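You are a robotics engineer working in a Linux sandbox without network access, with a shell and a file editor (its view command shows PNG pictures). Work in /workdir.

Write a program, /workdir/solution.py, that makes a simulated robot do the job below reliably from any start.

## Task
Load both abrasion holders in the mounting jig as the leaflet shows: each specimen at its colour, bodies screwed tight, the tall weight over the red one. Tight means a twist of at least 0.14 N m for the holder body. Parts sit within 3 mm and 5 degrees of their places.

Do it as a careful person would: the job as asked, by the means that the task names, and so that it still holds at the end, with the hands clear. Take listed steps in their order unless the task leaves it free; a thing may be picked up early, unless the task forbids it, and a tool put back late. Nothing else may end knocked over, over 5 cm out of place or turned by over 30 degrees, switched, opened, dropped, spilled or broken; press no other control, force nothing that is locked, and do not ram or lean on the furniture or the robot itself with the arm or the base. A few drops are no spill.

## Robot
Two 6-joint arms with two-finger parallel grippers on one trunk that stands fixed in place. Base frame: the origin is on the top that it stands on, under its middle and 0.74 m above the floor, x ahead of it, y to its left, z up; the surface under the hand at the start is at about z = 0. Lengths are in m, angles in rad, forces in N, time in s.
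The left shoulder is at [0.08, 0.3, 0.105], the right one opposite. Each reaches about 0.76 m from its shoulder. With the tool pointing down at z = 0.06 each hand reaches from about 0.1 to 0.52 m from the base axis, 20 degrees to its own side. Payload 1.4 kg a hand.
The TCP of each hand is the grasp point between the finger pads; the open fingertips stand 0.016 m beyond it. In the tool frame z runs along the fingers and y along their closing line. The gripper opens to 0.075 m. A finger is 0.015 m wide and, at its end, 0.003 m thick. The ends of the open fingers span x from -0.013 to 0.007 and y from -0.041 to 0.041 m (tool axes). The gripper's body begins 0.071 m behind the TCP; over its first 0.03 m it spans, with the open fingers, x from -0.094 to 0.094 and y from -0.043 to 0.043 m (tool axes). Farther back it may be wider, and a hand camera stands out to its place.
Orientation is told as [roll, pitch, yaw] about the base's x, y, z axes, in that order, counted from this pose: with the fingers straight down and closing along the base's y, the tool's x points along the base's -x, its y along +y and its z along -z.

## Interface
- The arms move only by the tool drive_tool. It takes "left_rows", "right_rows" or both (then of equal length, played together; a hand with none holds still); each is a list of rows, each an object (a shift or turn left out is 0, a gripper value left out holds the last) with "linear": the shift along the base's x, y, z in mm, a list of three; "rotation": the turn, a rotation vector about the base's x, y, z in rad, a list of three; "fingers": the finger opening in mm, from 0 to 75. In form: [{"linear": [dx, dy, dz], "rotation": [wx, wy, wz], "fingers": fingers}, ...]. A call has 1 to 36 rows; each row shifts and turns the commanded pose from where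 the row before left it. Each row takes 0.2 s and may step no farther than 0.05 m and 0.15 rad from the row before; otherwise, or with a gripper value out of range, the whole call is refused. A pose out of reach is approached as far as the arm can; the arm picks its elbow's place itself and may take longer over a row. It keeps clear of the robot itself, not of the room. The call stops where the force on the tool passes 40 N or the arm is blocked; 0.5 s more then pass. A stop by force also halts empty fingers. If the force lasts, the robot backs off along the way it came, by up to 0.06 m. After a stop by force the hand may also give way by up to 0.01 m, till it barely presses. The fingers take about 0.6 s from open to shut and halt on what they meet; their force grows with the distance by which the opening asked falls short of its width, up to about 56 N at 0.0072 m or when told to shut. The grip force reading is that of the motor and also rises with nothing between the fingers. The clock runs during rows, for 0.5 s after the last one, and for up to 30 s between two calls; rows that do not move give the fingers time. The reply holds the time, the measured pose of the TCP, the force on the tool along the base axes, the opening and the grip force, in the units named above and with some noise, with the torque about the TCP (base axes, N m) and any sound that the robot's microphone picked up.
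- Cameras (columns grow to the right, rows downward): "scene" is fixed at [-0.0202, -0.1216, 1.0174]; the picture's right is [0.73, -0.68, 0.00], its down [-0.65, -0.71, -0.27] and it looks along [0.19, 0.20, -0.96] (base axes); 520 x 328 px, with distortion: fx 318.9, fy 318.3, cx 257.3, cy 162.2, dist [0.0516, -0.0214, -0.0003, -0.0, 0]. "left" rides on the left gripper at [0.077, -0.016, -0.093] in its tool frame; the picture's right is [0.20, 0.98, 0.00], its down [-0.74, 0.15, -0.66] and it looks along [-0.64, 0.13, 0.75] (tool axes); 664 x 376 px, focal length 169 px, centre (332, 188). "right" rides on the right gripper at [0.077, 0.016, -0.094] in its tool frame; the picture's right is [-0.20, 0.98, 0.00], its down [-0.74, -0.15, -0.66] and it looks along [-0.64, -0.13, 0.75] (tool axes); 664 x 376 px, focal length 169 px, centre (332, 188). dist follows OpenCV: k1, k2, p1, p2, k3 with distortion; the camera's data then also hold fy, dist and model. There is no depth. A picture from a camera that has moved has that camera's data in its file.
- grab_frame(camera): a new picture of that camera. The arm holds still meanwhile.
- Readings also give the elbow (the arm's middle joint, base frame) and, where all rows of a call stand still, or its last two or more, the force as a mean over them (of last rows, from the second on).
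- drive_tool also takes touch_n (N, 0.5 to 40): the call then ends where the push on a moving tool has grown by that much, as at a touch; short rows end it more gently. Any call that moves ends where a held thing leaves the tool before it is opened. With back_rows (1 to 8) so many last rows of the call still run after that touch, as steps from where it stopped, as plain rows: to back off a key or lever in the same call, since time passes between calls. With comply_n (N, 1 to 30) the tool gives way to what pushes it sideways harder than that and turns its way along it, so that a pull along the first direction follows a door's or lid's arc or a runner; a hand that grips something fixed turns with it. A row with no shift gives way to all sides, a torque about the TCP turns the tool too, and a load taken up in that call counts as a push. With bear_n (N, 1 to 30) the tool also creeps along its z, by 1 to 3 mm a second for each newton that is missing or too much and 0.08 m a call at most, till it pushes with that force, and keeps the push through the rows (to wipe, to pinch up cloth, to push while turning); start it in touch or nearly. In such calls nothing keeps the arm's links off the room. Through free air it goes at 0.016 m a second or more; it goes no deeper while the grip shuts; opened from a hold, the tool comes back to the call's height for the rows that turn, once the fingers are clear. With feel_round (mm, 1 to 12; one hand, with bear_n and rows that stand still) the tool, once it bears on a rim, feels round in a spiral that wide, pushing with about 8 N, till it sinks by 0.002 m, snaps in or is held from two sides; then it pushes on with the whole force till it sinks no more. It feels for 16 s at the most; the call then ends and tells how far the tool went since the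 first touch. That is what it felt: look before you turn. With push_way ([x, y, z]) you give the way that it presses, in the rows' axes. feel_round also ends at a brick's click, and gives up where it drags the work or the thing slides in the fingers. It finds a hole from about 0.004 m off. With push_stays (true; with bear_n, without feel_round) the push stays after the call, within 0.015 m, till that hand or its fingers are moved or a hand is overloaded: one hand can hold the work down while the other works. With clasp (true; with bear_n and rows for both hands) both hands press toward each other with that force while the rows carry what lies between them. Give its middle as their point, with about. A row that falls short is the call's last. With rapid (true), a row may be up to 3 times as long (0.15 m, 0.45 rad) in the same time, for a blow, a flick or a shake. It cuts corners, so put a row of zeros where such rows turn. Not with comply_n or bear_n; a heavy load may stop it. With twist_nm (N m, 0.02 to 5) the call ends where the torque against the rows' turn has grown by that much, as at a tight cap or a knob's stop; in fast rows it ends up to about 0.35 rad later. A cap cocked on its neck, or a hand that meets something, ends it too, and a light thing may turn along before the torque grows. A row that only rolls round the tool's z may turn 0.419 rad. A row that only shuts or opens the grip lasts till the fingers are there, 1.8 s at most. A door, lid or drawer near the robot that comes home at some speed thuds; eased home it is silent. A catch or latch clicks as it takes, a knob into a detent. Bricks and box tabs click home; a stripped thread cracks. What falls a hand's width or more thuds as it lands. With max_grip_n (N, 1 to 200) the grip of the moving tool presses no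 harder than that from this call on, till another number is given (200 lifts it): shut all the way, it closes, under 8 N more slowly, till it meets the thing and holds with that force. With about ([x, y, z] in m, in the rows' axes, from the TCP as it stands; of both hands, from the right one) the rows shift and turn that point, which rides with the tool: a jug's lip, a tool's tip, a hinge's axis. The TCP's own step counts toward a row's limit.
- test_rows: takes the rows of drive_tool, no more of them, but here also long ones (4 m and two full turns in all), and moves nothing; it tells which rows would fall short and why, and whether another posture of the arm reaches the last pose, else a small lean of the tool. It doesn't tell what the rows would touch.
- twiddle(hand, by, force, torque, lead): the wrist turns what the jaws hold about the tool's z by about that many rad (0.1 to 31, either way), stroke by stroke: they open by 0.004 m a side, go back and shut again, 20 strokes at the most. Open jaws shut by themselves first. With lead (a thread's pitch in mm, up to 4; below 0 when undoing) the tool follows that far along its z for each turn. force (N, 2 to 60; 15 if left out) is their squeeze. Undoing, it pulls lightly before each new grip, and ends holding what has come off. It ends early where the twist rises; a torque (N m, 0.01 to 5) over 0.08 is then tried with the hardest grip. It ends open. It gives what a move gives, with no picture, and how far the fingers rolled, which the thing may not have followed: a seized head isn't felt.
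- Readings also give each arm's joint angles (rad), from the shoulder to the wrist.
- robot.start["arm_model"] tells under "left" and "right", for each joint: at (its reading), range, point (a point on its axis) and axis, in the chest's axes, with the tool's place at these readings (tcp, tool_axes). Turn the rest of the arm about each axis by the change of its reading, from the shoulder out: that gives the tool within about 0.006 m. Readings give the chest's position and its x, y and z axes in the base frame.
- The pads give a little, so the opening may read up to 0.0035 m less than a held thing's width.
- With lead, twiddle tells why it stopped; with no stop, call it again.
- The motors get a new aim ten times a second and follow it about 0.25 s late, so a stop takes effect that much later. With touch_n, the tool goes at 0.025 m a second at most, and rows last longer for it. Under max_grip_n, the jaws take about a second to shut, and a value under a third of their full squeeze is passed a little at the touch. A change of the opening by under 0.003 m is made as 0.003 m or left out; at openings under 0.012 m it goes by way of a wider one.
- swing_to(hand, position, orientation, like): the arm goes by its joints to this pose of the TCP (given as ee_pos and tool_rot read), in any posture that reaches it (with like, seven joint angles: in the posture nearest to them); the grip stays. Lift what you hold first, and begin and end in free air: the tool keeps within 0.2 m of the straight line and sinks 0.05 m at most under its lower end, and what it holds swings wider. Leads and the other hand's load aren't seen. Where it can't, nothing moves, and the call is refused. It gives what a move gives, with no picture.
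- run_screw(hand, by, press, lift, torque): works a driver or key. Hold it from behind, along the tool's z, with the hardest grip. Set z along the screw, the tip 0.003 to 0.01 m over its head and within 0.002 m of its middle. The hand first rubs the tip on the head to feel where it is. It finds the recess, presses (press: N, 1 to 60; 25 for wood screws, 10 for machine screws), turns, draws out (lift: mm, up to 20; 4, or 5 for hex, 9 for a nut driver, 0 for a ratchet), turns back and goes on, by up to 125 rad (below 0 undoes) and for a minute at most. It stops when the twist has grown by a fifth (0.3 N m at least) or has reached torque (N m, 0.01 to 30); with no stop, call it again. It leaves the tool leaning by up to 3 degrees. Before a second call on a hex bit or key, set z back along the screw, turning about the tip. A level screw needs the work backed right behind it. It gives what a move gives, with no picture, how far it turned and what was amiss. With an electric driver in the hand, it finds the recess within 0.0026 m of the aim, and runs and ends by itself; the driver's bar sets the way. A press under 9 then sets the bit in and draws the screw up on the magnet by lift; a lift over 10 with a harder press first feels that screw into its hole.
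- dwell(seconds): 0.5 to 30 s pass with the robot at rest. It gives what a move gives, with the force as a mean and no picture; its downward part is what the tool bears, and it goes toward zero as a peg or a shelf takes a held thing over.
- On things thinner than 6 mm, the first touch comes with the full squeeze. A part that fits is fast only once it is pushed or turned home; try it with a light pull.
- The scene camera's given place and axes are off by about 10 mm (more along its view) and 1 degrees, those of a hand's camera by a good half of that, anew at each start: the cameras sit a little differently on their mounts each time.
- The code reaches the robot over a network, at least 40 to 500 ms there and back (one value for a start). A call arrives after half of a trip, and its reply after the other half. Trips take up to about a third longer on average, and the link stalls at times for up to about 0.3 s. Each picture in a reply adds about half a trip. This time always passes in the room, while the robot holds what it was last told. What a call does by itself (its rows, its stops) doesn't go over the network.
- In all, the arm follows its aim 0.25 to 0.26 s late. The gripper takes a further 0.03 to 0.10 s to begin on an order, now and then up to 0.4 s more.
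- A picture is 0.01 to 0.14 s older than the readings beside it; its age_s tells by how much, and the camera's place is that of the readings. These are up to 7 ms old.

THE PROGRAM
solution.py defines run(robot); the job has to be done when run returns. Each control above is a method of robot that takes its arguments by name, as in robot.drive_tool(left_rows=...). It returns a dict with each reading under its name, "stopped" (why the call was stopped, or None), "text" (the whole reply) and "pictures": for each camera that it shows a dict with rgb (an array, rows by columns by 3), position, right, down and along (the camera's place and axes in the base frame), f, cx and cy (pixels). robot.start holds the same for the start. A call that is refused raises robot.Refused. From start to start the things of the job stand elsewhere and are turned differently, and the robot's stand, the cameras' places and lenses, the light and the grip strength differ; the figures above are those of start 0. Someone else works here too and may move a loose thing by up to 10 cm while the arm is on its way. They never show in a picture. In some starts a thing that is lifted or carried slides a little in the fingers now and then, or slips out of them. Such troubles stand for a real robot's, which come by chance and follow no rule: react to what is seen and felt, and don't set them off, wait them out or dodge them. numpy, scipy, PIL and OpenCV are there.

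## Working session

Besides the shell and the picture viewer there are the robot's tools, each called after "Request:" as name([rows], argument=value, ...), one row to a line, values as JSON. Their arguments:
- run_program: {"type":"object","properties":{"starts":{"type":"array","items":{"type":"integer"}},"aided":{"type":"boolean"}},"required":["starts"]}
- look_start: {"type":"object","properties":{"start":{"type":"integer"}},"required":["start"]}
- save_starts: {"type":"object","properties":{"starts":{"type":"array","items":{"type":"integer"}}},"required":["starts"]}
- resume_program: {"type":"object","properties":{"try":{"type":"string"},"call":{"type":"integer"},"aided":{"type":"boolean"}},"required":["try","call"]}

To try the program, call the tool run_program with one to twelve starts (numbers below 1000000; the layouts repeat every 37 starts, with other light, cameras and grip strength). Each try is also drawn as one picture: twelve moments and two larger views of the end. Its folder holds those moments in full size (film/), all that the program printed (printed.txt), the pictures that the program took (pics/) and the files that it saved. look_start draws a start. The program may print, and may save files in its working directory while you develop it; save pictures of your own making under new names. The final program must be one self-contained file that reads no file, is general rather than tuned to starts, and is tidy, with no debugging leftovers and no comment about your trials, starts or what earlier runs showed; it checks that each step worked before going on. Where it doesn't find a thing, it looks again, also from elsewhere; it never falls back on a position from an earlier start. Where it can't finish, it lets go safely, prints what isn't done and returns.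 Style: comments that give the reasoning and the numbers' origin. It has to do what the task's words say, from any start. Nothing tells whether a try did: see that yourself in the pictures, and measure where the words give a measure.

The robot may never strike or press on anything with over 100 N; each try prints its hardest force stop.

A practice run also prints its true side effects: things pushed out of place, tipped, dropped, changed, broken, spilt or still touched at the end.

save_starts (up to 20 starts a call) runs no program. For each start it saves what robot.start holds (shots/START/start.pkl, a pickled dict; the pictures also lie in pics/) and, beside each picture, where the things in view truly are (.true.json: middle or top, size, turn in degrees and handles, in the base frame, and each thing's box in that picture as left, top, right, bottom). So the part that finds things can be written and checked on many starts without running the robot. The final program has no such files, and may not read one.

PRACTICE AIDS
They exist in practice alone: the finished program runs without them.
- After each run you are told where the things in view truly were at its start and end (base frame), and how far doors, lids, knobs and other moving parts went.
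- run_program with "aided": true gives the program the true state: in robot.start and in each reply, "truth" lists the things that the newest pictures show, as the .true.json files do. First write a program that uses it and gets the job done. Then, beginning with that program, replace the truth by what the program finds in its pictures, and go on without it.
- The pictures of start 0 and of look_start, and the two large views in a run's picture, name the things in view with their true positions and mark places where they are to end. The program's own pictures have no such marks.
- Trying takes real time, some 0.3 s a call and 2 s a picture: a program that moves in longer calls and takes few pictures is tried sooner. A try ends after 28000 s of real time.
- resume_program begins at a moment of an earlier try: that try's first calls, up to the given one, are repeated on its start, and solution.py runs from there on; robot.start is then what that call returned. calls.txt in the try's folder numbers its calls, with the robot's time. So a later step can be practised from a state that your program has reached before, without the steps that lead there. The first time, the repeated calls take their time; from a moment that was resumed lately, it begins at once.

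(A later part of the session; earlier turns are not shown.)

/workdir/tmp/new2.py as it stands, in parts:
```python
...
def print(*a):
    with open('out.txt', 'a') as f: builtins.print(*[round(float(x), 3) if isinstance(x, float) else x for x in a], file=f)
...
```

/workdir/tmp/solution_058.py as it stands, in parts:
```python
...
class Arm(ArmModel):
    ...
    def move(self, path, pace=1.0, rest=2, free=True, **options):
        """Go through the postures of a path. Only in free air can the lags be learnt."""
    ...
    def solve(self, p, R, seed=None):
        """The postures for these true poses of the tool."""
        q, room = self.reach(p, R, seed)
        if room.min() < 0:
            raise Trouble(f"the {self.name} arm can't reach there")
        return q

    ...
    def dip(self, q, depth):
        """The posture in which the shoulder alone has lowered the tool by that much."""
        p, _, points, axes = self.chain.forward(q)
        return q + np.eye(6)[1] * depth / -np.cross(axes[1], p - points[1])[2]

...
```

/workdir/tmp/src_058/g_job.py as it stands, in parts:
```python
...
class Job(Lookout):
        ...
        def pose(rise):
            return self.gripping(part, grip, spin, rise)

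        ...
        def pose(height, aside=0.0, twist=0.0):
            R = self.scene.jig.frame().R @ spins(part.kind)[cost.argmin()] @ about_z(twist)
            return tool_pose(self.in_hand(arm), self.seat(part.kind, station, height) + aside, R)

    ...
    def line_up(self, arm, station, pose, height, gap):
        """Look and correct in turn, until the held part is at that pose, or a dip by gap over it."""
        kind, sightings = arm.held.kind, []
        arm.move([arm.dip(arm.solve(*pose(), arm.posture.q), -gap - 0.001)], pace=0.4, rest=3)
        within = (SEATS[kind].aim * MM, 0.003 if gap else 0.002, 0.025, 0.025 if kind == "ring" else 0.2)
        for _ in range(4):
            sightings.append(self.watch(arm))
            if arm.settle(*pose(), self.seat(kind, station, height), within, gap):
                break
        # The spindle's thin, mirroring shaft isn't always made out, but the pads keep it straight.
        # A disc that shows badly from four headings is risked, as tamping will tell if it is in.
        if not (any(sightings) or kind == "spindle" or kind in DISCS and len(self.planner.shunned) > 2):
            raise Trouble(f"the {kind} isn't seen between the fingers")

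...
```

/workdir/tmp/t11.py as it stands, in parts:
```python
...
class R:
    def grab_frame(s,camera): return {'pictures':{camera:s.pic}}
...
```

View /workdir/runs/058_start205/film/10_1065s.png

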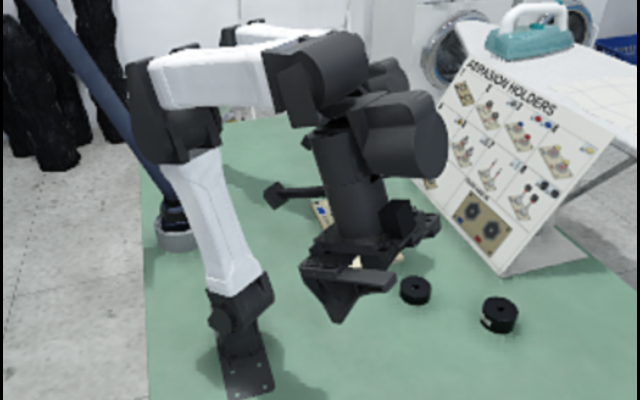

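```bash
cd /workdir && cat src/e_arm.py; sed -n 420,700p src/g_job.py
```

```text
from d_scene import *  # dev


# ---------------------------------------------------------------------------- moving an arm

class Trouble(Exception):
    """A step didn't go as planned."""


class Lost(Trouble):
    """A part isn't seen from anywhere, so trying again is of no use."""


class Arm(ArmModel):
    """Drives one arm in joint space, making up for the friction of its soft joints.

    A joint comes to rest short of its aim by a band (friction, against the way it last moved)
    plus a droop (gravity). Both are learnt from the readings and added to the next aim.
    """

    # From the aims against the readings: half the width of each joint's dead band without load,
    # the share of its load that adds to the friction, and how far from the wanted place a joint
    # may stick after it has broken loose.
    BAND, DRAG = np.array([4.5, 4.5, 4.5, 7.5, 7.5, 8.5]) * 1e-3, 0.135
    SLIP = np.array([2, 5, 3.5, 2, 1.7, 2.5]) * 1e-3
    STIFFNESS = np.array([80, 80, 80, 10, 10, 10.0])     # N m per rad

    def __init__(self, robot, name, belief):
        super().__init__(name, robot.start, belief)
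        self.robot, self.reply = robot, robot.start
        self.aim = self.posture.q.copy()
        self.droop, self.roughness = np.zeros(6), np.ones(6)
        self.held, self.parked = None, False

    def note(self, q):
        """Take in new joint readings: the gears' play is taken up within about 3 mrad."""
        moved = q - self.posture.q
        self.belief.fade(self.drift, np.exp(-np.abs(moved) / 0.2 - np.abs(moved).max()), self.DRIFT)
        self.posture = self.posture._replace(q=q, side=(self.posture.side + moved / 0.003).clip(-1, 1))

    def call(self, control, **arguments):
        try:
            self.reply = getattr(self.robot, control)(**arguments)
        except self.robot.Refused as refusal:
            raise Trouble(f"the robot refused {control}: {refusal}") from None
        # The tool's pose is read more steadily than the joints, so these are reckoned from it.
        rough = np.array(self.reply[self.name + "_joint angles"])[self.chain.moving]
        self.note(self.chain.inverse(*self.read_pose(self.reply), rough)[0])
        self.posture = self.posture._replace(opening=self.reply[self.name + "_gripper_width"])
        return self.reply

    def look(self):
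        picture = self.robot.grab_frame(camera=self.name)["pictures"][self.name]
        R = camera_axes(picture) @ self.mount[1].T
        self.note(self.chain.inverse(picture["position"] - R @ self.mount[0], R, self.posture.q)[0])
        return View(picture, self.posture)

    def steps(self, aims):
        """The tool's shifts and turns from the present aim through these."""
        p, R, _, _ = self.chain.forward(np.vstack([self.aim, aims]))
        return zip(np.diff(p, axis=0), turn_of(R[1:] @ np.swapaxes(R[:-1], 1, 2)))

    def drive(self, aims, rest=2, fingers=None, **options):
        """Send the joints' aims, one a row, and let the arm settle for so many rows."""
        aims = np.clip(aims, self.chain.limits[:, 0] + 0.005, self.chain.limits[:, 1] - 0.005)
        rows = []
        for shift, w in self.steps(aims):
            parts = int(max(np.linalg.norm(shift) / 0.049, np.linalg.norm(w) / 0.149)) + 1     # a row's limits
            rows += [{"linear": (shift / MM / parts).tolist(), "rotation": (w / parts).tolist()} for _ in range(parts)]
        rows += [{"linear": [0, 0, 0]} for _ in range(rest)]
        if fingers is not None:
            rows[0]["fingers"] = float(np.clip(fingers / MM, 0, 75))
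        self.aim = aims[-1].copy()
        for first in range(0, len(rows), 36):
            reply = self.call("drive_tool", **{self.name + "_rows": rows[first:first + 36]}, **options)
            short = [key for key in reply if "out of reach" in key]
            if reply["stopped"] or short:
                # The robot has dropped the rest of the rows and now aims at about where it is.
                self.aim = self.posture.q.copy()
                raise Trouble(f"the {self.name} arm was stopped: {reply['stopped'] or reply[short[0]]}")

    def synchronise(self):
        """Rows are steps from the robot's last aim; an absolute move in free air tells that aim."""
        p, R, _, _ = self.chain.forward(self.posture.q)
        self.aim = self.posture.q.copy()
        angles = Rotation.from_matrix(R @ FINGERS_DOWN).as_euler("xyz")
        self.call("swing_to", hand=self.name, position=p.tolist(), orientation=angles.tolist())

    def lead(self, q):
        """By how much the aim has to lead the joints to carry the load, friction aside."""
        load = self.chain.torques(q, self.posture.payload) - self.chain.torques(q)
        return self.droop - load / self.STIFFNESS

    def band(self, q):
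        """The usual band in these postures; this arm's is wider by its roughness."""
        return self.BAND + self.DRAG * np.abs(self.chain.torques(q, self.posture.payload)) / self.STIFFNESS

    def move(self, path, pace=1.0, rest=2, free=True, **options):
        """Go through the postures of a path. Only in free air can the lags be learnt."""
        start, aims = self.posture.q, []
        far = np.abs(path[-1] - start).max()
        if free and far > 0.06:     # what was learnt holds near the old posture only
            keep = max(1 - 1.4 * far, 0.3)
            self.droop, self.roughness = keep * self.droop, self.roughness ** ((1 + keep) / 2)
        lag, way = self.aim - start - self.lead(start), np.zeros(6)
        for goal in path:
            p, R, _, _ = self.chain.forward(np.linspace(start, goal, 9))
            size = max(np.linalg.norm(np.diff(p, axis=0), axis=1).max() / 0.03,
                       np.linalg.norm(turn_of(R[1:] @ np.swapaxes(R[:-1], 1, 2)), axis=1).max() / 0.11)
            way = np.sign(goal - start) * (np.abs(goal - start) > 4e-4)
            steps = np.linspace(start, goal, int(8 * size / pace) + 2)[1:]
            lags = np.where(way, self.roughness * self.band(steps) * way, lag)
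            aims += list(steps + self.lead(steps) + lags)
            start, lag = goal, lags[-1]
        before = self.posture.q
        self.drive(aims, rest, **options)
        if free:
            miss = (start - self.posture.q) * np.abs(way)
            # A joint that has stuck tells only that its lead was too small, not by how much.
            stuck = (np.abs(self.posture.q - before) < 0.3 * np.abs(start - before)) & (far < 0.06)
            miss = np.where(stuck, way * np.maximum(np.abs(miss), 0.004), miss)
            self.droop += 0.45 * miss
            self.roughness = (self.roughness + 0.15 * miss * way / self.band(start)).clip(0.5, 2)

    def solve(self, p, R, seed=None):
        """The postures for these true poses of the tool."""
        q, room = self.reach(p, R, seed)
        if room.min() < 0:
            raise Trouble(f"the {self.name} arm can't reach there")
        return q

    def line(self, p, R):
        """Postures along the straight line from the tool's true pose to this one."""
        tool = self.frame()
        share = np.linspace(0, 1, int(np.linalg.norm(p - tool.p) / 0.02) + 2)[1:, None]
        return self.solve(tool.p + share * (p - tool.p), turn(share * turn_of(R @ tool.R.T)) @ tool.R, self.posture.q)

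    def dip(self, q, depth):
        """The posture in which the shoulder alone has lowered the tool by that much."""
        p, _, points, axes = self.chain.forward(q)
        return q + np.eye(6)[1] * depth / -np.cross(axes[1], p - points[1])[2]

    def press(self, depth, more):
        """Lower the tool by the shoulder alone: by that depth, or by the angle more if that is more."""
        q = self.posture.q
        step = self.dip(q, depth) - q
        self.move([q + np.eye(6)[1] * max(step[1], more)], pace=0.15, rest=3, free=False)

    def sidesteps(self, point, shifts):
        """The postures in which base and wrist shift that point sideways while the shoulder presses on."""
        _, _, points, axes = self.truly(self.posture)
        J = (np.cross(axes, point - points) * np.array([1, 0, 0, 1, 0, 0])[:, None])[:, :2]
        return self.posture.q + shifts[:, :2] @ np.linalg.pinv(J)

    def settle(self, p, R, point, within, gap=0.0):
        """Bring the tool to a pose, or to where a dip by gap will take it there.

        The tolerances (sideways, height, lean, yaw) hold at the given point. As every joint that
        breaks loose adds an error of its own, only the most promising set of joints is moved.
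        Returns whether the tool stood within the tolerances already.
        """
        sets = np.array([[(k >> j) & 1 for j in range(6)] for k in range(1, 64)], bool)
        droop, roughness = self.droop.copy(), self.roughness
        for attempt in range(10):
            goal = self.solve(p, R, self.posture.q)
            _, _, points, axes = self.truly(self.posture._replace(q=goal))
            M = np.vstack([np.cross(axes, point - points).T, axes.T])
            if gap:
                # The shoulder's arc is exact, so a miss along it costs nothing but height.
                M[[0, 1, 3, 4, 5]] -= np.outer(M[[0, 1, 3, 4, 5], 1], M[2] / M[2, 1])
            M /= np.array(within)[[0, 0, 1, 2, 2, 3], None]
            miss = M @ (self.dip(goal, -gap) - self.posture.q)
            worst = max(np.hypot(*miss[:2]), abs(miss[2]), np.hypot(*miss[3:5]), abs(miss[5]))
            print("      settle", self.name, np.round(miss * np.array(within)[[0, 0, 1, 2, 2, 3]] * 1000, 1))  # dev
            if worst < (1 if attempt < 6 else 1.5):
                return attempt == 0
            A = M * sets[:, None]
            steps = np.linalg.solve(np.swapaxes(A, 1, 2) @ A + 1e-3 * np.eye(6), (miss @ A)[..., None])[..., 0]
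            cost = ((steps @ M.T - miss) ** 2).sum(1) + 0.5 * ((A * self.SLIP) ** 2).sum((1, 2))
            self.move([self.posture.q + steps[cost.argmin()]], rest=3)
            # A hand that is held back by something must not learn to push ever harder.
            self.droop = droop + (self.droop - droop).clip(-0.012, 0.012)
        self.droop, self.roughness = droop, roughness
        self.relax()
        if worst > 3:
            raise Trouble(f"the {self.name} hand doesn't get to where it should be")
        return False

    def relax(self):
        """Take the push off whatever the tool touches, without moving it."""
        if np.any(self.aim != self.posture.q):      # a stop has done so already
            self.drive([self.posture.q + self.lead(self.posture.q)], rest=1)

    def fingers(self, opening, force=200):
        self.drive([self.aim], rest=3, fingers=opening, max_grip_n=force)

    def balls(self, q, opening, load=None):
        """Middles and radii of balls that cover hand, arm and load in these postures."""
        p, R, points, _ = self.truly(self.posture._replace(q=q))
        # The fingers widen toward the tool's -x: from 13 mm at their ends to 100 mm at their roots.
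        hand = [(x, side * (opening / MM + thick) / 2, z, thick / 2) for side in (1, -1)
                for z, thick, far, n in ((14.6, 2.8, -9, 4), (8, 4, -14, 4), (0, 5.5, -22, 5), (-10, 7.4, -33, 5),
                                         (-22, 12, -48, 5), (-34, 14, -62, 5), (-48, 22, -78, 5), (-64, 26, -98, 6))
                for x in np.linspace(6.5 - thick / 2, far + thick / 2, n)]
        hand += [(x, y, -90, 21) for x in (-73, -40, -7) for y in (-42, -14, 14, 42)]
        hand += [(-86, y, -76, 12) for y in range(-40, 41, 16)]
        hand += [(-44, 0, -130, 42), (-44, 0, -170, 48), (40, 0, -108, 22), (*(self.mount[0] / MM + [5, 0, -8]), 24)]
        hand = np.array(hand) * MM
        if load is not None:
            hand = np.vstack([hand, np.c_[load, np.zeros(len(load))]])
        links = [points[..., a, :] + share * (points[..., a + 1, :] - points[..., a, :])
                 for a in (1, 2) for share in (0.2, 0.4, 0.6, 0.8, 1.0)]
        middles = np.concatenate([hand[:, :3] @ np.swapaxes(R, -1, -2) + p[..., None, :], np.stack(links, -2)], -2)
        return middles, np.r_[hand[:, 3], np.full(len(links), 0.048)]
        def wring():
            """Press with 5 to 9 N and twist: a close fit binds except at some angles."""
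            twists = np.array([0, 0.6, 0, -0.6, 0] if part.kind == "ring" else [0, 0.5, 1, 0.5, 0, -0.5, -1]) * 0.26
            path = arm.solve(*pose(max(height() - 12, seat.home - 7), aside, twists), arm.posture.q)
            arm.move(path, pace=0.35, rest=3, free=False)
            report("wrung")  # dev

        def grope():
            """Drag it over the rim in a spiral, 2 mm wider with each turn, until it drops in."""
            spiral = np.tile(ring_of(1, 0, 10), (3, 1)) * np.linspace(0.8, 6.5, 30)[:, None] * MM
            for q in arm.sidesteps(part.frame().p, spiral):
                if height() > inside:
                    arm.move([np.where([1, 0, 0, 1, 0, 0], q, arm.posture.q)], pace=0.1, rest=1, free=False)
                    report("groped")  # dev

        def guided():
            return self.off_axis(part, station) < 8

        def report(label):  # dev
            print("   ", label, part.kind, height(), (part.frame().p - self.seat(part.kind, station, height()))[:2] / MM, part.frame().R[:2, 2], arm.reply[arm.name + "_wrist_force"])  # dev

        for aim in SECOND_AIMS:
            aside = about_z(yaw_of(arm.frame().R)) @ [*aim, 0] * MM
            self.line_up(arm, station, lambda: pose(seat.rim - 1, aside), seat.rim - 1, 0.008)
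            descend(inside)
            if height() > inside and part.kind not in SLENDER:
                wring()
            elif height() > inside and any(aim):
                grope()
                aside = part.frame().p - self.seat(part.kind, station, height())
            if height() < inside:
                break
            # It stands on the rim, which tells its height better than the pictures did, and it
            # may have been pushed about between the fingers.
            self.belief.loosen(part.entries, [0.001, 0, 0.001, 0, 0.01, 0])
            own, under = part.frame(), self.guide(part.kind, station).frame()
            J = (np.r_[UP, np.cross(own.p, UP)] @ (own.J - under.J))[None]
            self.belief.measure(J, [np.clip(seat.rim - height(), -3, 3) * MM], 0.001)
            report("blocked")  # dev
        else:
            raise Trouble(f"the {part.kind} doesn't go into its place")
        if height() > seat.release + 4 and guided():
            arm.move(arm.line(*pose(seat.release - 2, aside)), pace=0.25, rest=3, free=False)
            descend(seat.release)
        for _ in range(2):
            if height() > seat.release and guided():
                wring()
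        if height() > seat.release + 1 or not guided():
            for back in (height() + 2, seat.rim + 10):
                arm.move(arm.line(*pose(back, aside)), pace=0.25, free=False)
            raise Trouble(f"the {part.kind} doesn't go home")

    def assume_seated(self, part, station):
        guide = self.guide(part.kind, station)
        under = guide.frame()
        sigma = lying(0.001, 0.04) if part.kind == "ring" else [0.0006, 0.0006, 0.001, 0.005, 0.005, 0]
        part.put(guide, (self.seat(part.kind, station, SEATS[part.kind].home) - under.p) @ under.R, np.eye(3), sigma)
        self.stacks[station].append(part)

    def tamp(self, disc, station):
        """Feel whether the disc lies flat in the ring; if it hangs on the rim, rake it off."""
        top = SEATS[disc.kind].home + disc.shape.corners[:, 2].max() / MM
        grips = grips_for("tamp", (0, 0.12, 0.24))      # leaning more, a corner of the tips would feel beside the axis
        middle, handled = self.seat(disc.kind, station, top), [self.scene.jig, *self.stacks[station]]
        costs = np.array([self.planner.stances(arm, "tamp", grips, middle, np.eye(3), 0.025, 0.046, handled)
                          + 0.7 * arm.parked for arm in self.arms])
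        if np.isinf(costs.min()):
            raise Trouble("no arm can reach into the ring")

        def pose(height):
            return tool_pose((grips[0][g], grips[1][g]), self.seat(disc.kind, station, height), spins("tamp")[k])

        def tips():
            tool = arm.frame()
            return (tool.p + FINGERTIPS @ tool.R.T - self.seat(disc.kind, station, 0))[:, 2].min() / MM

        for _ in range(6):
            a, g, k = np.unravel_index(costs.argmin(), costs.shape)
            arm = self.arms[a]
            self.travel(arm, arm.solve(*pose(32)), 0.046)
            view, _ = self.look(arm)
            # The ring shows the specimen's colour, until the foam covers that.
            colour = self.scene.colours[self.scene.jig][station]
            shown = self.scene.share(view, colour, self.seat(disc.kind, station, 14), 0.009)
            print("    shown", shown, g, k)  # dev
            truth(disc.colour + " " + disc.kind if disc.kind == "specimen" else "foam")  # dev
            if shown is None:
                raise Trouble("the ring's bore isn't in view")
            if (shown > 0.5) != (disc.kind == "specimen"):
                self.stacks[station].pop().forget()
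                raise Trouble(f"the {disc.kind} isn't in the ring")
            arm.fingers(0, HOLDS["tamp"].force)
            arm.settle(*pose(22), self.seat(disc.kind, station, 22), (0.002, 0.003, 0.05, 0.3))
            arm.move(arm.line(*pose(top + 5)), pace=0.3, rest=2, free=False)
            # A disc that hangs on the rim stands at least 5 mm higher in the middle.
            for push in PUSHES[:2]:
                if tips() > top + 3:
                    arm.press((tips() - top + 1) * MM, push)
            print("    tamped", disc.kind, tips(), np.linalg.norm((arm.frame().p + arm.frame().R[:, 2] * 0.016 - self.seat(disc.kind, station, 0))[:2]) / MM)  # dev
            if tips() < top + 3:
                return self.lift(arm, 0.028)
            # Its low edge is caught in the ring's lip. A fingertip that slides lightly over its high
            # edge, 19 mm from the axis, rocks it free; as that edge isn't known, the heading changes.
            arm.move(arm.line(*pose(27)), pace=0.4, rest=1, free=False)
            arm.fingers(0.027)
            arm.settle(*pose(26), self.seat(disc.kind, station, 26), (0.001, 0.003, 0.05, 0.3))
            arm.press((tips() - 12) * MM, 0)
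            for opening in (0.034, 0.04, 0.03, 0.02):
                arm.fingers(opening)
            self.lift(arm, 0.02)
            costs += 2 * (spins("tamp")[:, :, 0] @ spins("tamp")[k, :, 0]) ** 8
        raise Trouble(f"the {disc.kind} doesn't lie flat")

    def stroke(self, station):
        """The arm, its grip on the body's skirt, and the yaws between which it can turn it farthest."""
        yaws = np.arange(0, 4 * np.pi, np.pi / 24)
        at, handled = self.stacks[station][-1].frame().p, [self.scene.jig, *self.stacks[station]]
        best = (-np.inf,)
        for arm in self.arms:
            for tilt in TILTS[(TILTS >= 0) & (TILTS < 0.5)]:
                grip = grip_for("skirt", tilt)
                q, room = arm.reach(*tool_pose(grip, at, about_z(yaws)))
                above = arm.reach(*tool_pose(grip, at + HOLDS["skirt"].lift * MM * UP, about_z(yaws)))[1]
                able = (np.minimum(room, above) > 0.08) & (q[:, 2] > 0.5)
                able &= self.planner.clearance(arm, q, HOLDS["skirt"].wide * MM, handled) > 0.005
                ends = np.flatnonzero(np.diff(np.r_[0, able, 0])).reshape(-1, 2) - [0, 1]
                for low, high in yaws[ends]:
                    length = min(high - low, 3.3)
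                    worth = length - 3 * tilt - 0.5 * arm.parked - sum(p.arm is arm for p in self.planner.shunned)
                    if length > 0.6 and worth > best[0]:
                        best = worth, arm, grip, (low + high + length) / 2, (low + high - length) / 2
        if len(best) == 1:
            raise Trouble("no arm has room to turn the body")
        print("   stroke", best[1].name, best[0], best[3] - best[4])  # dev
        return best[1:]

    def screw(self, body, station):
        """Turn the body by its skirt, stroke by stroke, until the thread's end stops it."""
        skirt = HOLDS["skirt"]
        arm, grip, first, last = self.stroke(station)

        def pose(yaw, rise=0.0):
            return tool_pose(grip, body.frame().p + rise * UP, about_z(yaw))

        def arc(start, end, rise=0.0):
            return arm.solve(*pose(np.linspace(start, end, int(abs(end - start) / 0.1) + 2)[1:], rise))

        self.travel(arm, arm.solve(*pose(first, skirt.lift * MM)), skirt.wide * MM)
        self.look(arm, body)
        arm.move(arm.line(*pose(first, 0.002)), pace=0.4, rest=3)
        twists, step, limit = [], 0.3, self.turned[station] + 6 * np.pi
        while True:
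            arm.settle(*pose(first), body.frame().p, (0.0015, 0.002, 0.03, 0.1))
            arm.fingers(0, skirt.force)
            if not self.holds(arm, "skirt"):
                raise Trouble("the fingers didn't close on the body's skirt")
            yaw = first + wrap(yaw_of(arm.frame().R @ grip[1]) - first)
            while yaw - step > last - 0.1 and max(twists, default=0) < TIGHT:
                # Aiming 3 mm low keeps the threads in touch. The twist begins to rise 30 degrees
                # before the end; from then on small steps keep it under 1 N m.
                arm.move(arc(yaw, yaw - step, -0.003), rest=0, free=False)
                yaw -= step
                self.turned[station] += step
                twists.append(arm.reply[arm.name + "_ft_torque"][2])
                rising = twists[-1] > np.median(twists[:20]) + 0.08
                step = 0.04 if rising else 0.12 if self.turned[station] > 11.5 else 0.3
            tight = max(twists, default=0) >= TIGHT
            early = tight and self.turned[station] < 3 * np.pi
            if early:       # cocked on its thread: back off, so that it can drop straight
                arm.move(arc(yaw, first), rest=1, free=False)
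                self.turned[station] -= first - yaw
            self.let_go(arm, skirt.wide * MM)
            self.belief.loosen(body.entries, [0.0003, 0.0003, 0.001, 0, 0, 0])
            self.look(arm, body)
            print("    turned", self.turned[station], self.height(body, station), np.round(twists[-12:], 2))  # dev
            if early or self.turned[station] > limit:
                raise Trouble("the body binds before the thread's end" if early else "the body doesn't get tight")
            if tight:
                break
            arm.move(arc(yaw, first), rest=3)
        self.lift(arm, 0.03)

    # ------------------------------------------------------------------------ the steps

    def recover(self, station):
        """After a mishap: let go of what isn't held well, and get the hand into free air."""
        for arm in self.arms:
            if not arm.parked:
                self.planner.shunned.append(arm.posture)
                if arm.held and self.holds(arm, arm.held.kind):
                    arm.relax()
                else:
                    if arm.held and arm.held.kind in DISCS and self.off_axis(arm.held, station) < 30:
                        self.assume_seated(arm.held, station)       # tamping it will tell
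                    elif arm.held:
                        arm.held.forget()
                    self.let_go(arm, arm.posture.opening + 0.012 * (arm.posture.opening > 0.005))
                try:
                    self.lift(arm, 0.035)
                except Trouble:     # right at the robot's body, the joints' lead may point into it
                    p, R, _, _ = arm.chain.forward(arm.aim)
                    arm.drive([arm.chain.inverse(p + 0.035 * UP, R, arm.aim)[0]])
                arm.synchronise()

    def regain(self, part, station):
        """Find a lost part again. One that has fallen home into its seat is left there."""
        seat = SEATS[part.kind]
        self.seek(part, [] if part.kind in DISCS else [self.seat(part.kind, station, seat.home)])
        if (self.off_axis(part, station) < 2.5 and self.height(part, station) < seat.release + 1
                and part.frame().R[2, 2] > np.cos(0.12)):
            self.assume_seated(part, station)

    def load(self, part, station):
        """One step of the leaflet at one station, tried anew from wherever a mishap leaves it."""
        self.planner.shunned, failures = [], 0
        while True:
            try:
                if failures:
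                    self.recover(station)
                if failures % 3 == 2 and part.parent in self.arms and part.kind in STANDING:
                    self.set_down(part.parent)
                if not part.parent:
                    self.regain(part, station)
                for missing in self.scene.loose:
                    if not missing.parent and part.parent not in self.arms:
                        self.seek(missing)
                if part not in self.stacks[station]:
                    if part.parent not in self.arms:
                        self.fetch(part, station)
                    self.place(part.parent, station)
                if part.kind in DISCS:
                    self.tamp(part, station)
                elif part.kind == "body":
                    self.screw(part, station)
                return
            except Trouble as trouble:
                failures += 1
                print(f"{part.kind}: {trouble}")
                if failures == 8 or isinstance(trouble, Lost):
                    raise

    def steps(self):
        """The leaflet's steps in their order, each for both stations."""
        scene, labels = self.scene, self.scene.colours[self.scene.jig]
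        for kind in ("ring", "specimen", "foam", "insert", "body", "spindle", "weight"):
            if kind == "specimen":
                parts = [disc for c in labels for disc in scene.specimens if disc.colour == c]
            elif kind == "weight":
                parts = [scene.loose[LOOSE.index("tall weight" if c == "red" else "low weight")] for c in labels]
            else:
                # The part that lies farther to the left goes to the left station.
                parts = [p for p in (*scene.loose, *scene.foams, *scene.spindles) if p.kind == kind]
                parts.sort(key=lambda part: -(part.frame().p if part.parent else part.last_place)[1])
            yield from zip(parts, (0, 1))

    def finish(self):
        """Put down whatever is still held, and draw both hands back from the work."""
        for arm in self.arms:
            try:
                if arm.held:
                    self.set_down(arm)
                self.park(arm)
            except Trouble as trouble:
                print(f"The {arm.name} hand isn't clear: {trouble}")


def run(robot):
    job, left = Job(robot), ["all steps"]
    try:
        job.survey()
        steps = list(job.steps())
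        for done, step in enumerate(steps):
            left = [f"{SIDES[station]} {part.kind}" for part, station in steps[done:]]
            job.load(*step)
        print("Both holders are loaded.")
    except (Trouble, np.linalg.LinAlgError) as trouble:
        print(f"Giving up: {trouble}. Not done: {', '.join(left)}.")
    job.finish()
```

```bash
cd /workdir && cat > solution.py <<'EOF'
import numpy as np
def run(robot):
    def show(r, tag):
        print(tag, r["left_ee_pos"], r["left_tool_rot"], "F", r["left_wrist_force"], "T", r["left_ft_torque"], r["left_joint angles"], r["stopped"])
    print(robot.start["text"])
    show(robot.dwell(seconds=0.5), "rest")
    for c in ("scene", "right", "left"):
        robot.grab_frame(camera=c)
    for i in range(9):
        r = robot.drive_tool(left_rows=[{"linear": [0, 0, -2.5]}, {"linear": [0, 0, 0]}, {"linear": [0, 0, 0]}])
        show(r, i)
        if i % 3 == 2 or r["stopped"]:
            robot.grab_frame(camera="left"); robot.grab_frame(camera="scene")
        if r["stopped"]:
            break
EOF
```

```text
(no output)
```

Request:
resume_program(try="058_start205", call=683)

```text
start 205: the program ran to its end; ended at 1080 s after 19 calls; force stops 0; side effects: ab spindle is still touched; picture: runs/059_start205/film.png
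truly, at the start (base frame, m): blue specimen disc middle [0.42, 0.192, 0.021], turned -110.0 degrees; foam disc middle [0.477, 0.171, 0.022], turned -110.0 degrees; holder insert middle [0.462, -0.084, 0.01], turned 43.0 degrees; holder spindle middle [0.379, 0.077, 0.058], turned -110.0 degrees; low loading weight middle [0.37, -0.289, 0.01], turned 91.0 degrees; holder ring middle [0.219, 0.216, 0.008], turned -8.0 degrees; red specimen disc middle [0.4, 0.135, 0.021], turned -110.0 degrees; foam disc middle [0.457, 0.115, 0.022], turned -110.0 degrees; holder insert middle [0.449, -0.167, 0.01], turned 159.0 degrees; holder spindle middle [0.436, 0.057, 0.058], turned -110.0 degrees; tall loading weight middle [0.469, -0.385, 0.016], turned -99.0 degrees; holder body middle [0.207, -0.381, 0.024], turned 76.0 degrees; holder body middle [0.193, -0.223, 0.024], turned 170.0 degrees; specimen board middle [0.428, 0.125, 0.017], turned -110.0 degrees; leaflet middle [0.629, -0.09, 0.133], turned -90.0 degrees
truly, at the end (base frame, m): holder ring middle [0.34, -0.145, 0.02], turned 88.0 degrees; holder spindle middle [0.34, -0.035, 0.094], turned -143.0 degrees; low loading weight middle [0.37, -0.289, 0.01], turned 91.0 degrees; holder ring middle [0.34, -0.035, 0.02], turned -92.0 degrees; holder spindle middle [0.336, -0.144, 0.116], turned -135.0 degrees; tall loading weight middle [0.469, -0.385, 0.016], turned -99.0 degrees; holder body middle [0.34, -0.145, 0.045], turned 129.0 degrees; holder body middle [0.34, -0.035, 0.045], turned -157.0 degrees; leaflet middle [0.629, -0.09, 0.133], turned -90.0 degrees; specimen board middle [0.428, 0.125, 0.017], turned -110.0 degrees
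taken
rest [0.3333, -0.1385, 0.1392] [-0.033, -0.471, -1.019] F [-2.3, 3.5, -1.6] T [-0.03, -0.04, 0.06] [1.002, 0.801, 0.0, 0.67, 1.201, 1.529, -0.017] None
0 [0.3324, -0.1372, 0.135] [-0.033, -0.457, -1.021] F [2.1, -4.1, 2.6] T [0.06, 0.03, 0.03] [1.002, 0.799, 0.0, 0.684, 1.201, 1.529, -0.017] None
1 [0.3326, -0.1373, 0.1316] [-0.033, -0.456, -1.019] F [1.8, -5.5, 2.9] T [0.09, 0.01, 0.03] [1.002, 0.799, 0.0, 0.698, 1.189, 1.529, -0.017] None
2 [0.3328, -0.1383, 0.1292] [-0.033, -0.456, -1.021] F [4.0, -4.7, 3.2] T [0.09, 0.04, 0.02] [1.002, 0.799, 0.0, 0.709, 1.178, 1.529, -0.016] None
3 [0.3328, -0.138, 0.1253] [-0.035, -0.45, -1.019] F [4.4, -7.0, 2.9] T [0.12, 0.05, 0.03] [1.002, 0.799, 0.0, 0.723, 1.169, 1.529, -0.016] None
4 [0.3329, -0.1379, 0.1252] [-0.035, -0.454, -1.02] F [5.5, -9.3, 6.9] T [0.13, 0.07, 0.06] [1.002, 0.791, 0.0, 0.738, 1.159, 1.529, -0.016] None
5 [0.3326, -0.1381, 0.1251] [-0.035, -0.456, -1.021] F [5.8, -8.3, 6.9] T [0.16, 0.06, 0.02] [1.002, 0.787, 0.0, 0.745, 1.152, 1.529, -0.016] None
6 [0.3325, -0.1379, 0.1248] [-0.033, -0.462, -1.019] F [4.7, -8.5, 7.1] T [0.14, 0.04, 0.07] [1.002, 0.773, 0.0, 0.773, 1.133, 1.529, -0.016] None
7 [0.3319, -0.1382, 0.1248] [-0.033, -0.466, -1.021] F [5.0, -7.6, 8.2] T [0.15, 0.1, 0.01] [1.004, 0.766, 0.0, 0.789, 1.121, 1.529, -0.016] None
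8 [0.3319, -0.1382, 0.1246] [-0.033, -0.47, -1.021] F [4.4, -7.7, 9.7] T [0.16, 0.04, 0.06] [1.004, 0.761, 0.0, 0.799, 1.112, 1.529, -0.016] None
```

```bash
cd /workdir && cat > solution.py <<'EOF'
def run(robot):
    print(robot.start["text"])
    r = robot.dwell(seconds=0.5)
    print(r["text"])
    for c in ("scene", "right", "left"):
        robot.grab_frame(camera=c)
EOF
```

```text
(no output)
```

Request:
resume_program(try="058_start205", call=684)

```text
start 205: the program ran to its end; ended at 1068 s after 4 calls; force stops 1, the hardest at 40 N; side effects: ab spindle is still touched; picture: runs/060_start205/film.png
truly, at the start (base frame, m): blue specimen disc middle [0.42, 0.192, 0.021], turned -110.0 degrees; foam disc middle [0.477, 0.171, 0.022], turned -110.0 degrees; holder insert middle [0.462, -0.084, 0.01], turned 43.0 degrees; holder spindle middle [0.379, 0.077, 0.058], turned -110.0 degrees; low loading weight middle [0.37, -0.289, 0.01], turned 91.0 degrees; holder ring middle [0.219, 0.216, 0.008], turned -8.0 degrees; red specimen disc middle [0.4, 0.135, 0.021], turned -110.0 degrees; foam disc middle [0.457, 0.115, 0.022], turned -110.0 degrees; holder insert middle [0.449, -0.167, 0.01], turned 159.0 degrees; holder spindle middle [0.436, 0.057, 0.058], turned -110.0 degrees; tall loading weight middle [0.469, -0.385, 0.016], turned -99.0 degrees; holder body middle [0.207, -0.381, 0.024], turned 76.0 degrees; holder body middle [0.193, -0.223, 0.024], turned 170.0 degrees; specimen board middle [0.428, 0.125, 0.017], turned -110.0 degrees; leaflet middle [0.629, -0.09, 0.133], turned -90.0 degrees
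truly, at the end (base frame, m): holder ring middle [0.34, -0.145, 0.02], turned 88.0 degrees; holder spindle middle [0.34, -0.035, 0.094], turned -143.0 degrees; low loading weight middle [0.37, -0.289, 0.01], turned 91.0 degrees; holder ring middle [0.34, -0.035, 0.02], turned -92.0 degrees; holder spindle middle [0.334, -0.14, 0.116], turned -135.0 degrees; tall loading weight middle [0.469, -0.385, 0.016], turned -99.0 degrees; holder body middle [0.34, -0.145, 0.045], turned 129.0 degrees; holder body middle [0.34, -0.035, 0.045], turned -157.0 degrees; leaflet middle [0.629, -0.09, 0.133], turned -90.0 degrees; specimen board middle [0.428, 0.125, 0.017], turned -110.0 degrees
clock: 1066.3
left_ee_pos: [0.3309, -0.1334, 0.1251]
left_tool_rot: [-0.033, -0.452, -1.019]
left_wrist_force: [-3.9, 5.8, -2.8]
left_mean force: [7.49, -10.48, 10.41]
left_ft_torque: [-0.03, -0.07, -0.02]
left_gripper_width: 0.0167
left_finger_force: 60.4
left_joint angles: [1.0, 0.759, 0.0, 0.798, 1.134, 1.531, -0.016]
left_elbow: [0.1691, 0.13, 0.2969]
right_ee_pos: [0.1847, -0.458, 0.2323]
right_tool_rot: [0.0, -0.309, -0.901]
right_wrist_force: [0.7, -0.5, -0.1]
right_mean force: [0.84, -0.72, -0.78]
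right_ft_torque: [0.0, -0.02, 0.03]
right_gripper_width: 0.0694
right_finger_force: 0.0
right_joint angles: [-0.904, -0.283, 0.0, 1.616, 1.501, 1.571, -0.002]
right_elbow: [0.027, -0.2581, 0.359]
left joints allow a turn about the tool's z of: [2.094, -2.094]
chest position: [-0.0001, -0.0002, 0.105]
chest axes: [[1.0, 0.0, 0.0], [0.0, 1.0, 0.0], [0.0, 0.0, 1.0]]
stops so far: 1, the hardest at 40 N
stopped in row 3 (left hand): the force on the tool passed its limit at 40 N (the readings are from after the stop); the commanded pose is now the measured one
clock: 1067.5
left_ee_pos: [0.3311, -0.1332, 0.1253]
left_tool_rot: [-0.033, -0.454, -1.019]
left_wrist_force: [4.1, -7.0, 5.3]
left_mean force: [4.3, -7.19, 4.91]
left_ft_torque: [0.07, 0.02, -0.01]
left_gripper_width: 0.0167
left_finger_force: 59.8
left_joint angles: [1.0, 0.757, 0.0, 0.798, 1.133, 1.531, -0.017]
left_elbow: [0.1691, 0.13, 0.2969]
right_ee_pos: [0.1847, -0.458, 0.2323]
right_tool_rot: [0.0, -0.309, -0.901]
right_wrist_force: [-0.3, -0.1, 0.3]
right_mean force: [0.09, -0.13, 0.1]
right_ft_torque: [0.0, -0.06, 0.03]
right_gripper_width: 0.0694
right_finger_force: 0.0
right_joint angles: [-0.904, -0.283, 0.0, 1.616, 1.501, 1.571, -0.002]
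right_elbow: [0.027, -0.2581, 0.359]
chest position: [-0.0001, -0.0002, 0.105]
chest axes: [[1.0, 0.0, 0.0], [0.0, 1.0, 0.0], [0.0, 0.0, 1.0]]
stops so far: 1, the hardest at 40 N
```

```bash
cd /workdir && cp tmp/solution_058.py solution.py && cat > tmp/t8.py <<'EOF'
import glob, re, numpy as np
out = {}
for f in sorted(glob.glob("runs/05[3-6]_*/out.txt") + glob.glob("runs/042_*/out.txt")):
    kind = None
    for line in open(f):
        if "gripped" in line:
            kind = " ".join(line.split()[1:-2])
        elif kind and "settle" in line:
            v = np.array(re.findall(r"-?\d+\.\d*", line.split("[")[1]), float)
            out.setdefault(kind, []).append(v[:3]); kind = None
for k, v in out.items():
    v = np.array(v)
    print(k, len(v), "z too low by: mean %.1f sd %.1f" % (v[:, 2].mean(), v[:, 2].std()), np.sort(v[:, 2])[[0, 1, -3, -2, -1]], "side", np.round(np.sort(np.hypot(v[:, 0], v[:, 1]))[[len(v) // 2, -1]], 1))
EOF
python tmp/t8.py; grep -B6 -A3 "was stopped" runs/053_start51/out.txt | cut -c1-200
```

```text
ring 44 z too low by: mean 1.4 sd 1.3 [-1.4 -0.8  3.3  3.5  5.5] side [1.4 3.6]
specimen 44 z too low by: mean -0.6 sd 1.6 [-4.8 -3.5  1.9  1.9  2.6] side [1.8 4.2]
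foam 45 z too low by: mean -0.9 sd 1.7 [-4.5 -3.9  2.1  2.2  2.7] side [1.8 5.2]
insert 47 z too low by: mean 1.1 sd 1.3 [-1.7 -1.4  3.6  3.8  5.5] side [1.9 4.4]
body 40 z too low by: mean 1.4 sd 1.5 [-1.6 -1.2  3.7  3.8  4.7] side [2.5 5. ]
spindle 43 z too low by: mean 0.6 sd 1.5 [-3.1 -2.6  3.1  3.4  3.8] side [1.5 4.5]
low weight 20 z too low by: mean 0.6 sd 2.1 [-3.4 -3.3  2.   3.1  6.5] side [1.8 3.9]
tall weight 21 z too low by: mean 0.1 sd 1.7 [-3.4 -3.1  1.9  3.   3.1] side [1.8 4.2]
      settle left [-0.2 -0.9 -2.6 -0.8  2.6 -0.3]
      settle left [  1.1   0.6   0.7  12.9 -13.9  -3.9]
      settle left [ 0.2  0.2  0.6  9.9 -8.8 -4. ]
      fit ring 1.13 152 1.7
      settle left [  0.5   0.1   1.    9.2 -10.1  -4.1]
      fit ring 1.13 152 0.9
ring: the left arm was stopped: stopped in row 1 (left hand): the force on the tool passed its limit at 40 N (the readings are from after the stop); the commanded pose is now the measured one
  choose ring 0 left 0.448 take 0.436 tilt 0.0 0 0.008 None
      fit ring 1.15 156 2.8
      fit ring 1.04 156 1.5
```

```bash
cd /workdir && python - <<'EOF'
p = "src/g_job.py"
s = open(p).read()
old = "        arm.move([arm.dip(arm.solve(*pose(), arm.posture.q), -gap - 0.001)], pace=0.4, rest=3)\n"
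new = ("        # Friction may leave a stretched arm 9 mm low after a move like this, so it stops 5 mm short.\n"
       "        arm.move([arm.dip(arm.solve(*pose(), arm.posture.q), -gap - 0.005)], pace=0.4, rest=3)\n")
assert s.count(old) == 1
open(p, "w").write(s.replace(old, new))
EOF
python dev/build.py final && python dev/lint.py; diff solution.py tmp/solution_058.py; cp solution.py tmp/solution_061.py; rm -rf tmp/src_061; cp -r src tmp/src_061
```

```text
2137 lines
unused in frame ['posture']
never used run
0 lines > 120 []
1845,1846c1845
<         # Friction may leave a stretched arm 9 mm low after a move like this, so it stops 5 mm short.
<         arm.move([arm.dip(arm.solve(*pose(), arm.posture.q), -gap - 0.005)], pace=0.4, rest=3)
---
>         arm.move([arm.dip(arm.solve(*pose(), arm.posture.q), -gap - 0.001)], pace=0.4, rest=3)
```

Request:
run_program(starts=[207,208,209,210,211,212])

```text
start 207: the program ran to its end; ended at 1160 s after 750 calls; force stops 0; side effects: none; picture: runs/061_start207/film.png
truly, at the start (base frame, m): holder ring middle [0.243, 0.27, 0.008], turned 77.0 degrees; blue specimen disc middle [0.349, 0.375, 0.021], turned -87.0 degrees; foam disc middle [0.409, 0.379, 0.022], turned -87.0 degrees; holder insert middle [0.162, -0.135, 0.01], turned -133.0 degrees; holder spindle middle [0.356, 0.254, 0.058], turned -87.0 degrees; low loading weight middle [0.443, -0.177, 0.01], turned -134.0 degrees; holder ring middle [0.23, 0.166, 0.008], turned 134.0 degrees; red specimen disc middle [0.353, 0.315, 0.021], turned -87.0 degrees; foam disc middle [0.413, 0.319, 0.022], turned -87.0 degrees; holder insert middle [0.413, -0.318, 0.01], turned 89.0 degrees; holder spindle middle [0.416, 0.257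, 0.058], turned -89.0 degrees; tall loading weight middle [0.24, -0.112, 0.016], turned 116.0 degrees; holder body middle [0.185, 0.017, 0.024], turned 6.0 degrees; holder body middle [0.424, 0.017, 0.024], turned 47.0 degrees; specimen board middle [0.383, 0.317, 0.017], turned -87.0 degrees; leaflet middle [0.608, 0.024, 0.133], turned -88.0 degrees
truly, at the end (base frame, m): holder ring middle [0.34, 0.065, 0.02], turned 28.0 degrees; holder spindle middle [0.34, -0.045, 0.094], turned -143.0 degrees; low loading weight middle [0.34, 0.065, 0.111], turned -81.0 degrees; holder ring middle [0.34, -0.045, 0.02], turned 88.0 degrees; holder spindle middle [0.34, 0.065, 0.094], turned -130.0 degrees; tall loading weight middle [0.34, -0.045, 0.116], turned 116.0 degrees; holder body middle [0.34, -0.045, 0.045], turned -20.0 degrees; holder body middle [0.34, 0.065, 0.045], turned 52.0 degrees; specimen board middle [0.383, 0.318, 0.017], turned -87.0 degrees
low weight: the low weight isn't seen between the fingers
Both holders are loaded.

start 208: the program ran to its end; ended at 1145 s after 741 calls; force stops 1, the hardest at 40 N; side effects: none; picture: runs/061_start208/film.png
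truly, at the start (base frame, m): holder ring middle [0.443, 0.466, 0.008], turned -130.0 degrees; blue specimen disc middle [0.589, 0.382, 0.021], turned -144.0 degrees; foam disc middle [0.625, 0.334, 0.022], turned -144.0 degrees; holder insert middle [0.252, 0.02, 0.01], turned -100.0 degrees; holder spindle middle [0.491, 0.31, 0.058], turned -144.0 degrees; low loading weight middle [0.224, -0.063, 0.01], turned 128.0 degrees; holder ring middle [0.55, 0.098, 0.008], turned 7.0 degrees; red specimen disc middle [0.541, 0.347, 0.021], turned -144.0 degrees; foam disc middle [0.577, 0.298, 0.022], turned -144.0 degrees; holder insert middle [0.32, 0.215, 0.01], turned 164.0 degrees; holder spindle middle [0.527, 0.261, 0.058], turned -144.0 degrees; tall loading weight middle [0.173, -0.191, 0.016], turned -35.0 degrees; holder body middle [0.313, -0.246, 0.024], turned 49.0 degrees; holder body middle [0.122, -0.092, 0.024], turned -47.0 degrees; specimen board middle [0.559, 0.322, 0.017], turned -144.0 degrees; leaflet middle [0.593, -0.084, 0.133], turned -135.0 degrees
truly, at the end (base frame, m): holder ring middle [0.428, 0.159, 0.02], turned 163.0 degrees; holder spindle middle [0.428, 0.159, 0.094], turned -165.0 degrees; low loading weight middle [0.428, 0.159, 0.111], turned 172.0 degrees; holder ring middle [0.35, 0.081, 0.02], turned -17.0 degrees; holder spindle middle [0.35, 0.081, 0.094], turned 179.0 degrees; tall loading weight middle [0.35, 0.081, 0.116], turned 1.0 degrees; holder body middle [0.35, 0.081, 0.045], turned 91.0 degrees; holder body middle [0.428, 0.159, 0.045], turned 15.0 degrees
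specimen: the left arm was stopped: stopped in row 3 (left hand): the force on the tool passed its limit at 40 N (the readings are from after the stop); the commanded pose is now the measured one
Both holders are loaded.

start 209: the program ran to its end; ended at 907 s after 376 calls; force stops 0; side effects: none; picture: runs/061_start209/film.png
truly, at the start (base frame, m): holder ring middle [0.433, 0.385, 0.008], turned -146.0 degrees; blue specimen disc middle [0.241, 0.46, 0.021], turned -72.0 degrees; foam disc middle [0.298, 0.479, 0.022], turned -72.0 degrees; holder insert middle [0.219, -0.13, 0.01], turned -119.0 degrees; holder spindle middle [0.279, 0.345, 0.058], turned -72.0 degrees; low loading weight middle [0.318, -0.056, 0.01], turned -95.0 degrees; holder ring middle [0.128, 0.131, 0.008], turned -130.0 degrees; red specimen disc middle [0.26, 0.403, 0.021], turned -72.0 degrees; foam disc middle [0.317, 0.422, 0.022], turned -72.0 degrees; holder insert middle [0.383, 0.101, 0.01], turned -109.0 degrees; holder spindle middle [0.336, 0.364, 0.058], turned -72.0 degrees; tall loading weight middle [0.104, -0.023, 0.016], turned 55.0 degrees; holder body middle [0.359, 0.227, 0.024], turned 129.0 degrees; holder body middle [0.391, -0.201, 0.024], turned -35.0 degrees; specimen board middle [0.288, 0.413, 0.017], turned -72.0 degrees; leaflet middle [0.529, 0.11, 0.133], turned -90.0 degrees
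truly, at the end (base frame, m): holder ring middle [0.24, 0.165, 0.02], turned 90.0 degrees; foam disc middle [0.239, 0.165, 0.017], turned -151.0 degrees; holder insert middle [0.219, -0.13, 0.01], turned -119.0 degrees; holder spindle middle [0.279, 0.345, 0.058], turned -72.0 degrees; holder insert middle [0.34, 0.136, 0.011], turned -42.0 degrees; holder spindle middle [0.336, 0.363, 0.058], turned -72.0 degrees; tall loading weight middle [0.104, -0.023, 0.016], turned 55.0 degrees; holder body middle [0.359, 0.227, 0.024], turned 129.0 degrees; specimen board middle [0.288, 0.413, 0.017], turned -72.0 degrees
insert: the left arm was stopped: stopped in row 10 (left hand): the held thing left the tool; the commanded pose is now the measured one
insert: the insert isn't found
Giving up: the insert isn't found. Not done: left insert, right insert, left body, right body, left spindle, right spindle, left low weight, right tall weight.

start 210: the program ran to its end; ended at 1021 s after 713 calls; force stops 0; side effects: none; picture: runs/061_start210/film.png
truly, at the start (base frame, m): holder ring middle [0.33, 0.357, 0.008], turned -98.0 degrees; blue specimen disc middle [0.595, 0.426, 0.021], turned -141.0 degrees; foam disc middle [0.633, 0.38, 0.022], turned -141.0 degrees; holder insert middle [0.196, -0.133, 0.01], turned -135.0 degrees; holder spindle middle [0.501, 0.349, 0.058], turned -141.0 degrees; low loading weight middle [0.363, -0.055, 0.01], turned -132.0 degrees; holder ring middle [0.386, 0.463, 0.008], turned -80.0 degrees; red specimen disc middle [0.549, 0.388, 0.021], turned -141.0 degrees; foam disc middle [0.587, 0.342, 0.022], turned -141.0 degrees; holder insert middle [0.102, -0.047, 0.01], turned -13.0 degrees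; holder spindle middle [0.539, 0.302, 0.058], turned -141.0 degrees; tall loading weight middle [0.289, -0.016, 0.016], turned -105.0 degrees; holder body middle [0.237, -0.242, 0.024], turned -55.0 degrees; holder body middle [0.206, 0.115, 0.024], turned 152.0 degrees; leaflet middle [0.609, -0.041, 0.133], turned -137.0 degrees; specimen board middle [0.568, 0.365, 0.017], turned -141.0 degrees
truly, at the end (base frame, m): holder ring middle [0.35, 0.081, 0.02], turned -137.0 degrees; holder spindle middle [0.428, 0.159, 0.094], turned -166.0 degrees; low loading weight middle [0.428, 0.159, 0.111], turned -101.0 degrees; holder ring middle [0.428, 0.159, 0.02], turned -137.0 degrees; holder spindle middle [0.35, 0.081, 0.094], turned 180.0 degrees; tall loading weight middle [0.35, 0.082, 0.116], turned -90.0 degrees; holder body middle [0.35, 0.081, 0.045], turned -3.0 degrees; holder body middle [0.428, 0.159, 0.045], turned -175.0 degrees
Both holders are loaded.

start 211: the program ran to its end; ended at 1221 s after 705 calls; force stops 0; side effects: none; picture: runs/061_start211/film.png
truly, at the start (base frame, m): holder ring middle [0.21, 0.349, 0.008], turned 172.0 degrees; blue specimen disc middle [0.358, 0.369, 0.021], turned -63.0 degrees; foam disc middle [0.411, 0.396, 0.022], turned -63.0 degrees; holder insert middle [0.48, -0.244, 0.01], turned -67.0 degrees; holder spindle middle [0.414, 0.26, 0.058], turned -64.0 degrees; low loading weight middle [0.465, -0.024, 0.01], turned -83.0 degrees; holder ring middle [0.137, 0.136, 0.008], turned -70.0 degrees; red specimen disc middle [0.385, 0.315, 0.021], turned -63.0 degrees; foam disc middle [0.438, 0.343, 0.022], turned -63.0 degrees; holder insert middle [0.226, 0.166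, 0.01], turned 47.0 degrees; holder spindle middle [0.467, 0.288, 0.058], turned -63.0 degrees; tall loading weight middle [0.17, -0.117, 0.016], turned 4.0 degrees; holder body middle [0.235, -0.03, 0.024], turned -17.0 degrees; holder body middle [0.33, -0.108, 0.024], turned -120.0 degrees; specimen board middle [0.412, 0.329, 0.017], turned -63.0 degrees; leaflet middle [0.629, 0.11, 0.133], turned -90.0 degrees
truly, at the end (base frame, m): holder ring middle [0.34, 0.165, 0.02], turned -152.0 degrees; holder spindle middle [0.34, 0.055, 0.094], turned -91.0 degrees; low loading weight middle [0.34, 0.165, 0.111], turned -83.0 degrees; holder ring middle [0.34, 0.055, 0.02], turned -92.0 degrees; holder spindle middle [0.34, 0.165, 0.094], turned -74.0 degrees; tall loading weight middle [0.34, 0.055, 0.116], turned 34.0 degrees; holder body middle [0.34, 0.165, 0.045], turned 20.0 degrees; holder body middle [0.34, 0.055, 0.045], turned -104.0 degrees; specimen board middle [0.412, 0.329, 0.017], turned -63.0 degrees
Both holders are loaded.

start 212: the program ran to its end; ended at 1251 s after 750 calls; force stops 0; side effects: none; picture: runs/061_start212/film.png
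truly, at the start (base frame, m): holder ring middle [0.207, -0.008, 0.008], turned -115.0 degrees; blue specimen disc middle [0.388, 0.08, 0.021], turned -79.0 degrees; foam disc middle [0.447, 0.092, 0.022], turned -79.0 degrees; holder insert middle [0.248, -0.09, 0.01], turned 1.0 degrees; holder spindle middle [0.412, -0.04, 0.058], turned -79.0 degrees; low loading weight middle [0.444, -0.283, 0.01], turned 75.0 degrees; holder ring middle [0.339, 0.228, 0.008], turned -93.0 degrees; red specimen disc middle [0.399, 0.021, 0.021], turned -79.0 degrees; foam disc middle [0.458, 0.033, 0.022], turned -79.0 degrees; holder insert middle [0.255, -0.308, 0.01], turned 25.0 degrees; holder spindle middle [0.471, -0.028, 0.058], turned -79.0 degrees; tall loading weight middle [0.391, -0.451, 0.016], turned 90.0 degrees; holder body middle [0.417, -0.188, 0.024], turned 93.0 degrees; holder body middle [0.386, -0.366, 0.024], turned 173.0 degrees; leaflet middle [0.623, -0.177, 0.133], turned -91.0 degrees; specimen board middle [0.429, 0.027, 0.017], turned -79.0 degrees
truly, at the end (base frame, m): holder ring middle [0.34, -0.245, 0.02], turned 148.0 degrees; blue specimen disc middle [0.341, -0.135, 0.015], turned -100.0 degrees; foam disc middle [0.34, -0.135, 0.017], turned -109.0 degrees; holder insert middle [0.34, -0.136, 0.029], turned 33.0 degrees; holder spindle middle [0.34, -0.245, 0.094], turned -88.0 degrees; low loading weight middle [0.34, -0.135, 0.11], turned 90.0 degrees; holder ring middle [0.34, -0.135, 0.02], turned -152.0 degrees; holder insert middle [0.339, -0.245, 0.029], turned 12.0 degrees; holder spindle middle [0.34, -0.135, 0.094], turned -80.0 degrees; tall loading weight middle [0.34, -0.245, 0.116], turned 127.0 degrees; holder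 body middle [0.34, -0.135, 0.044], turned 55.0 degrees; holder body middle [0.34, -0.245, 0.045], turned -165.0 degrees
Both holders are loaded.
```

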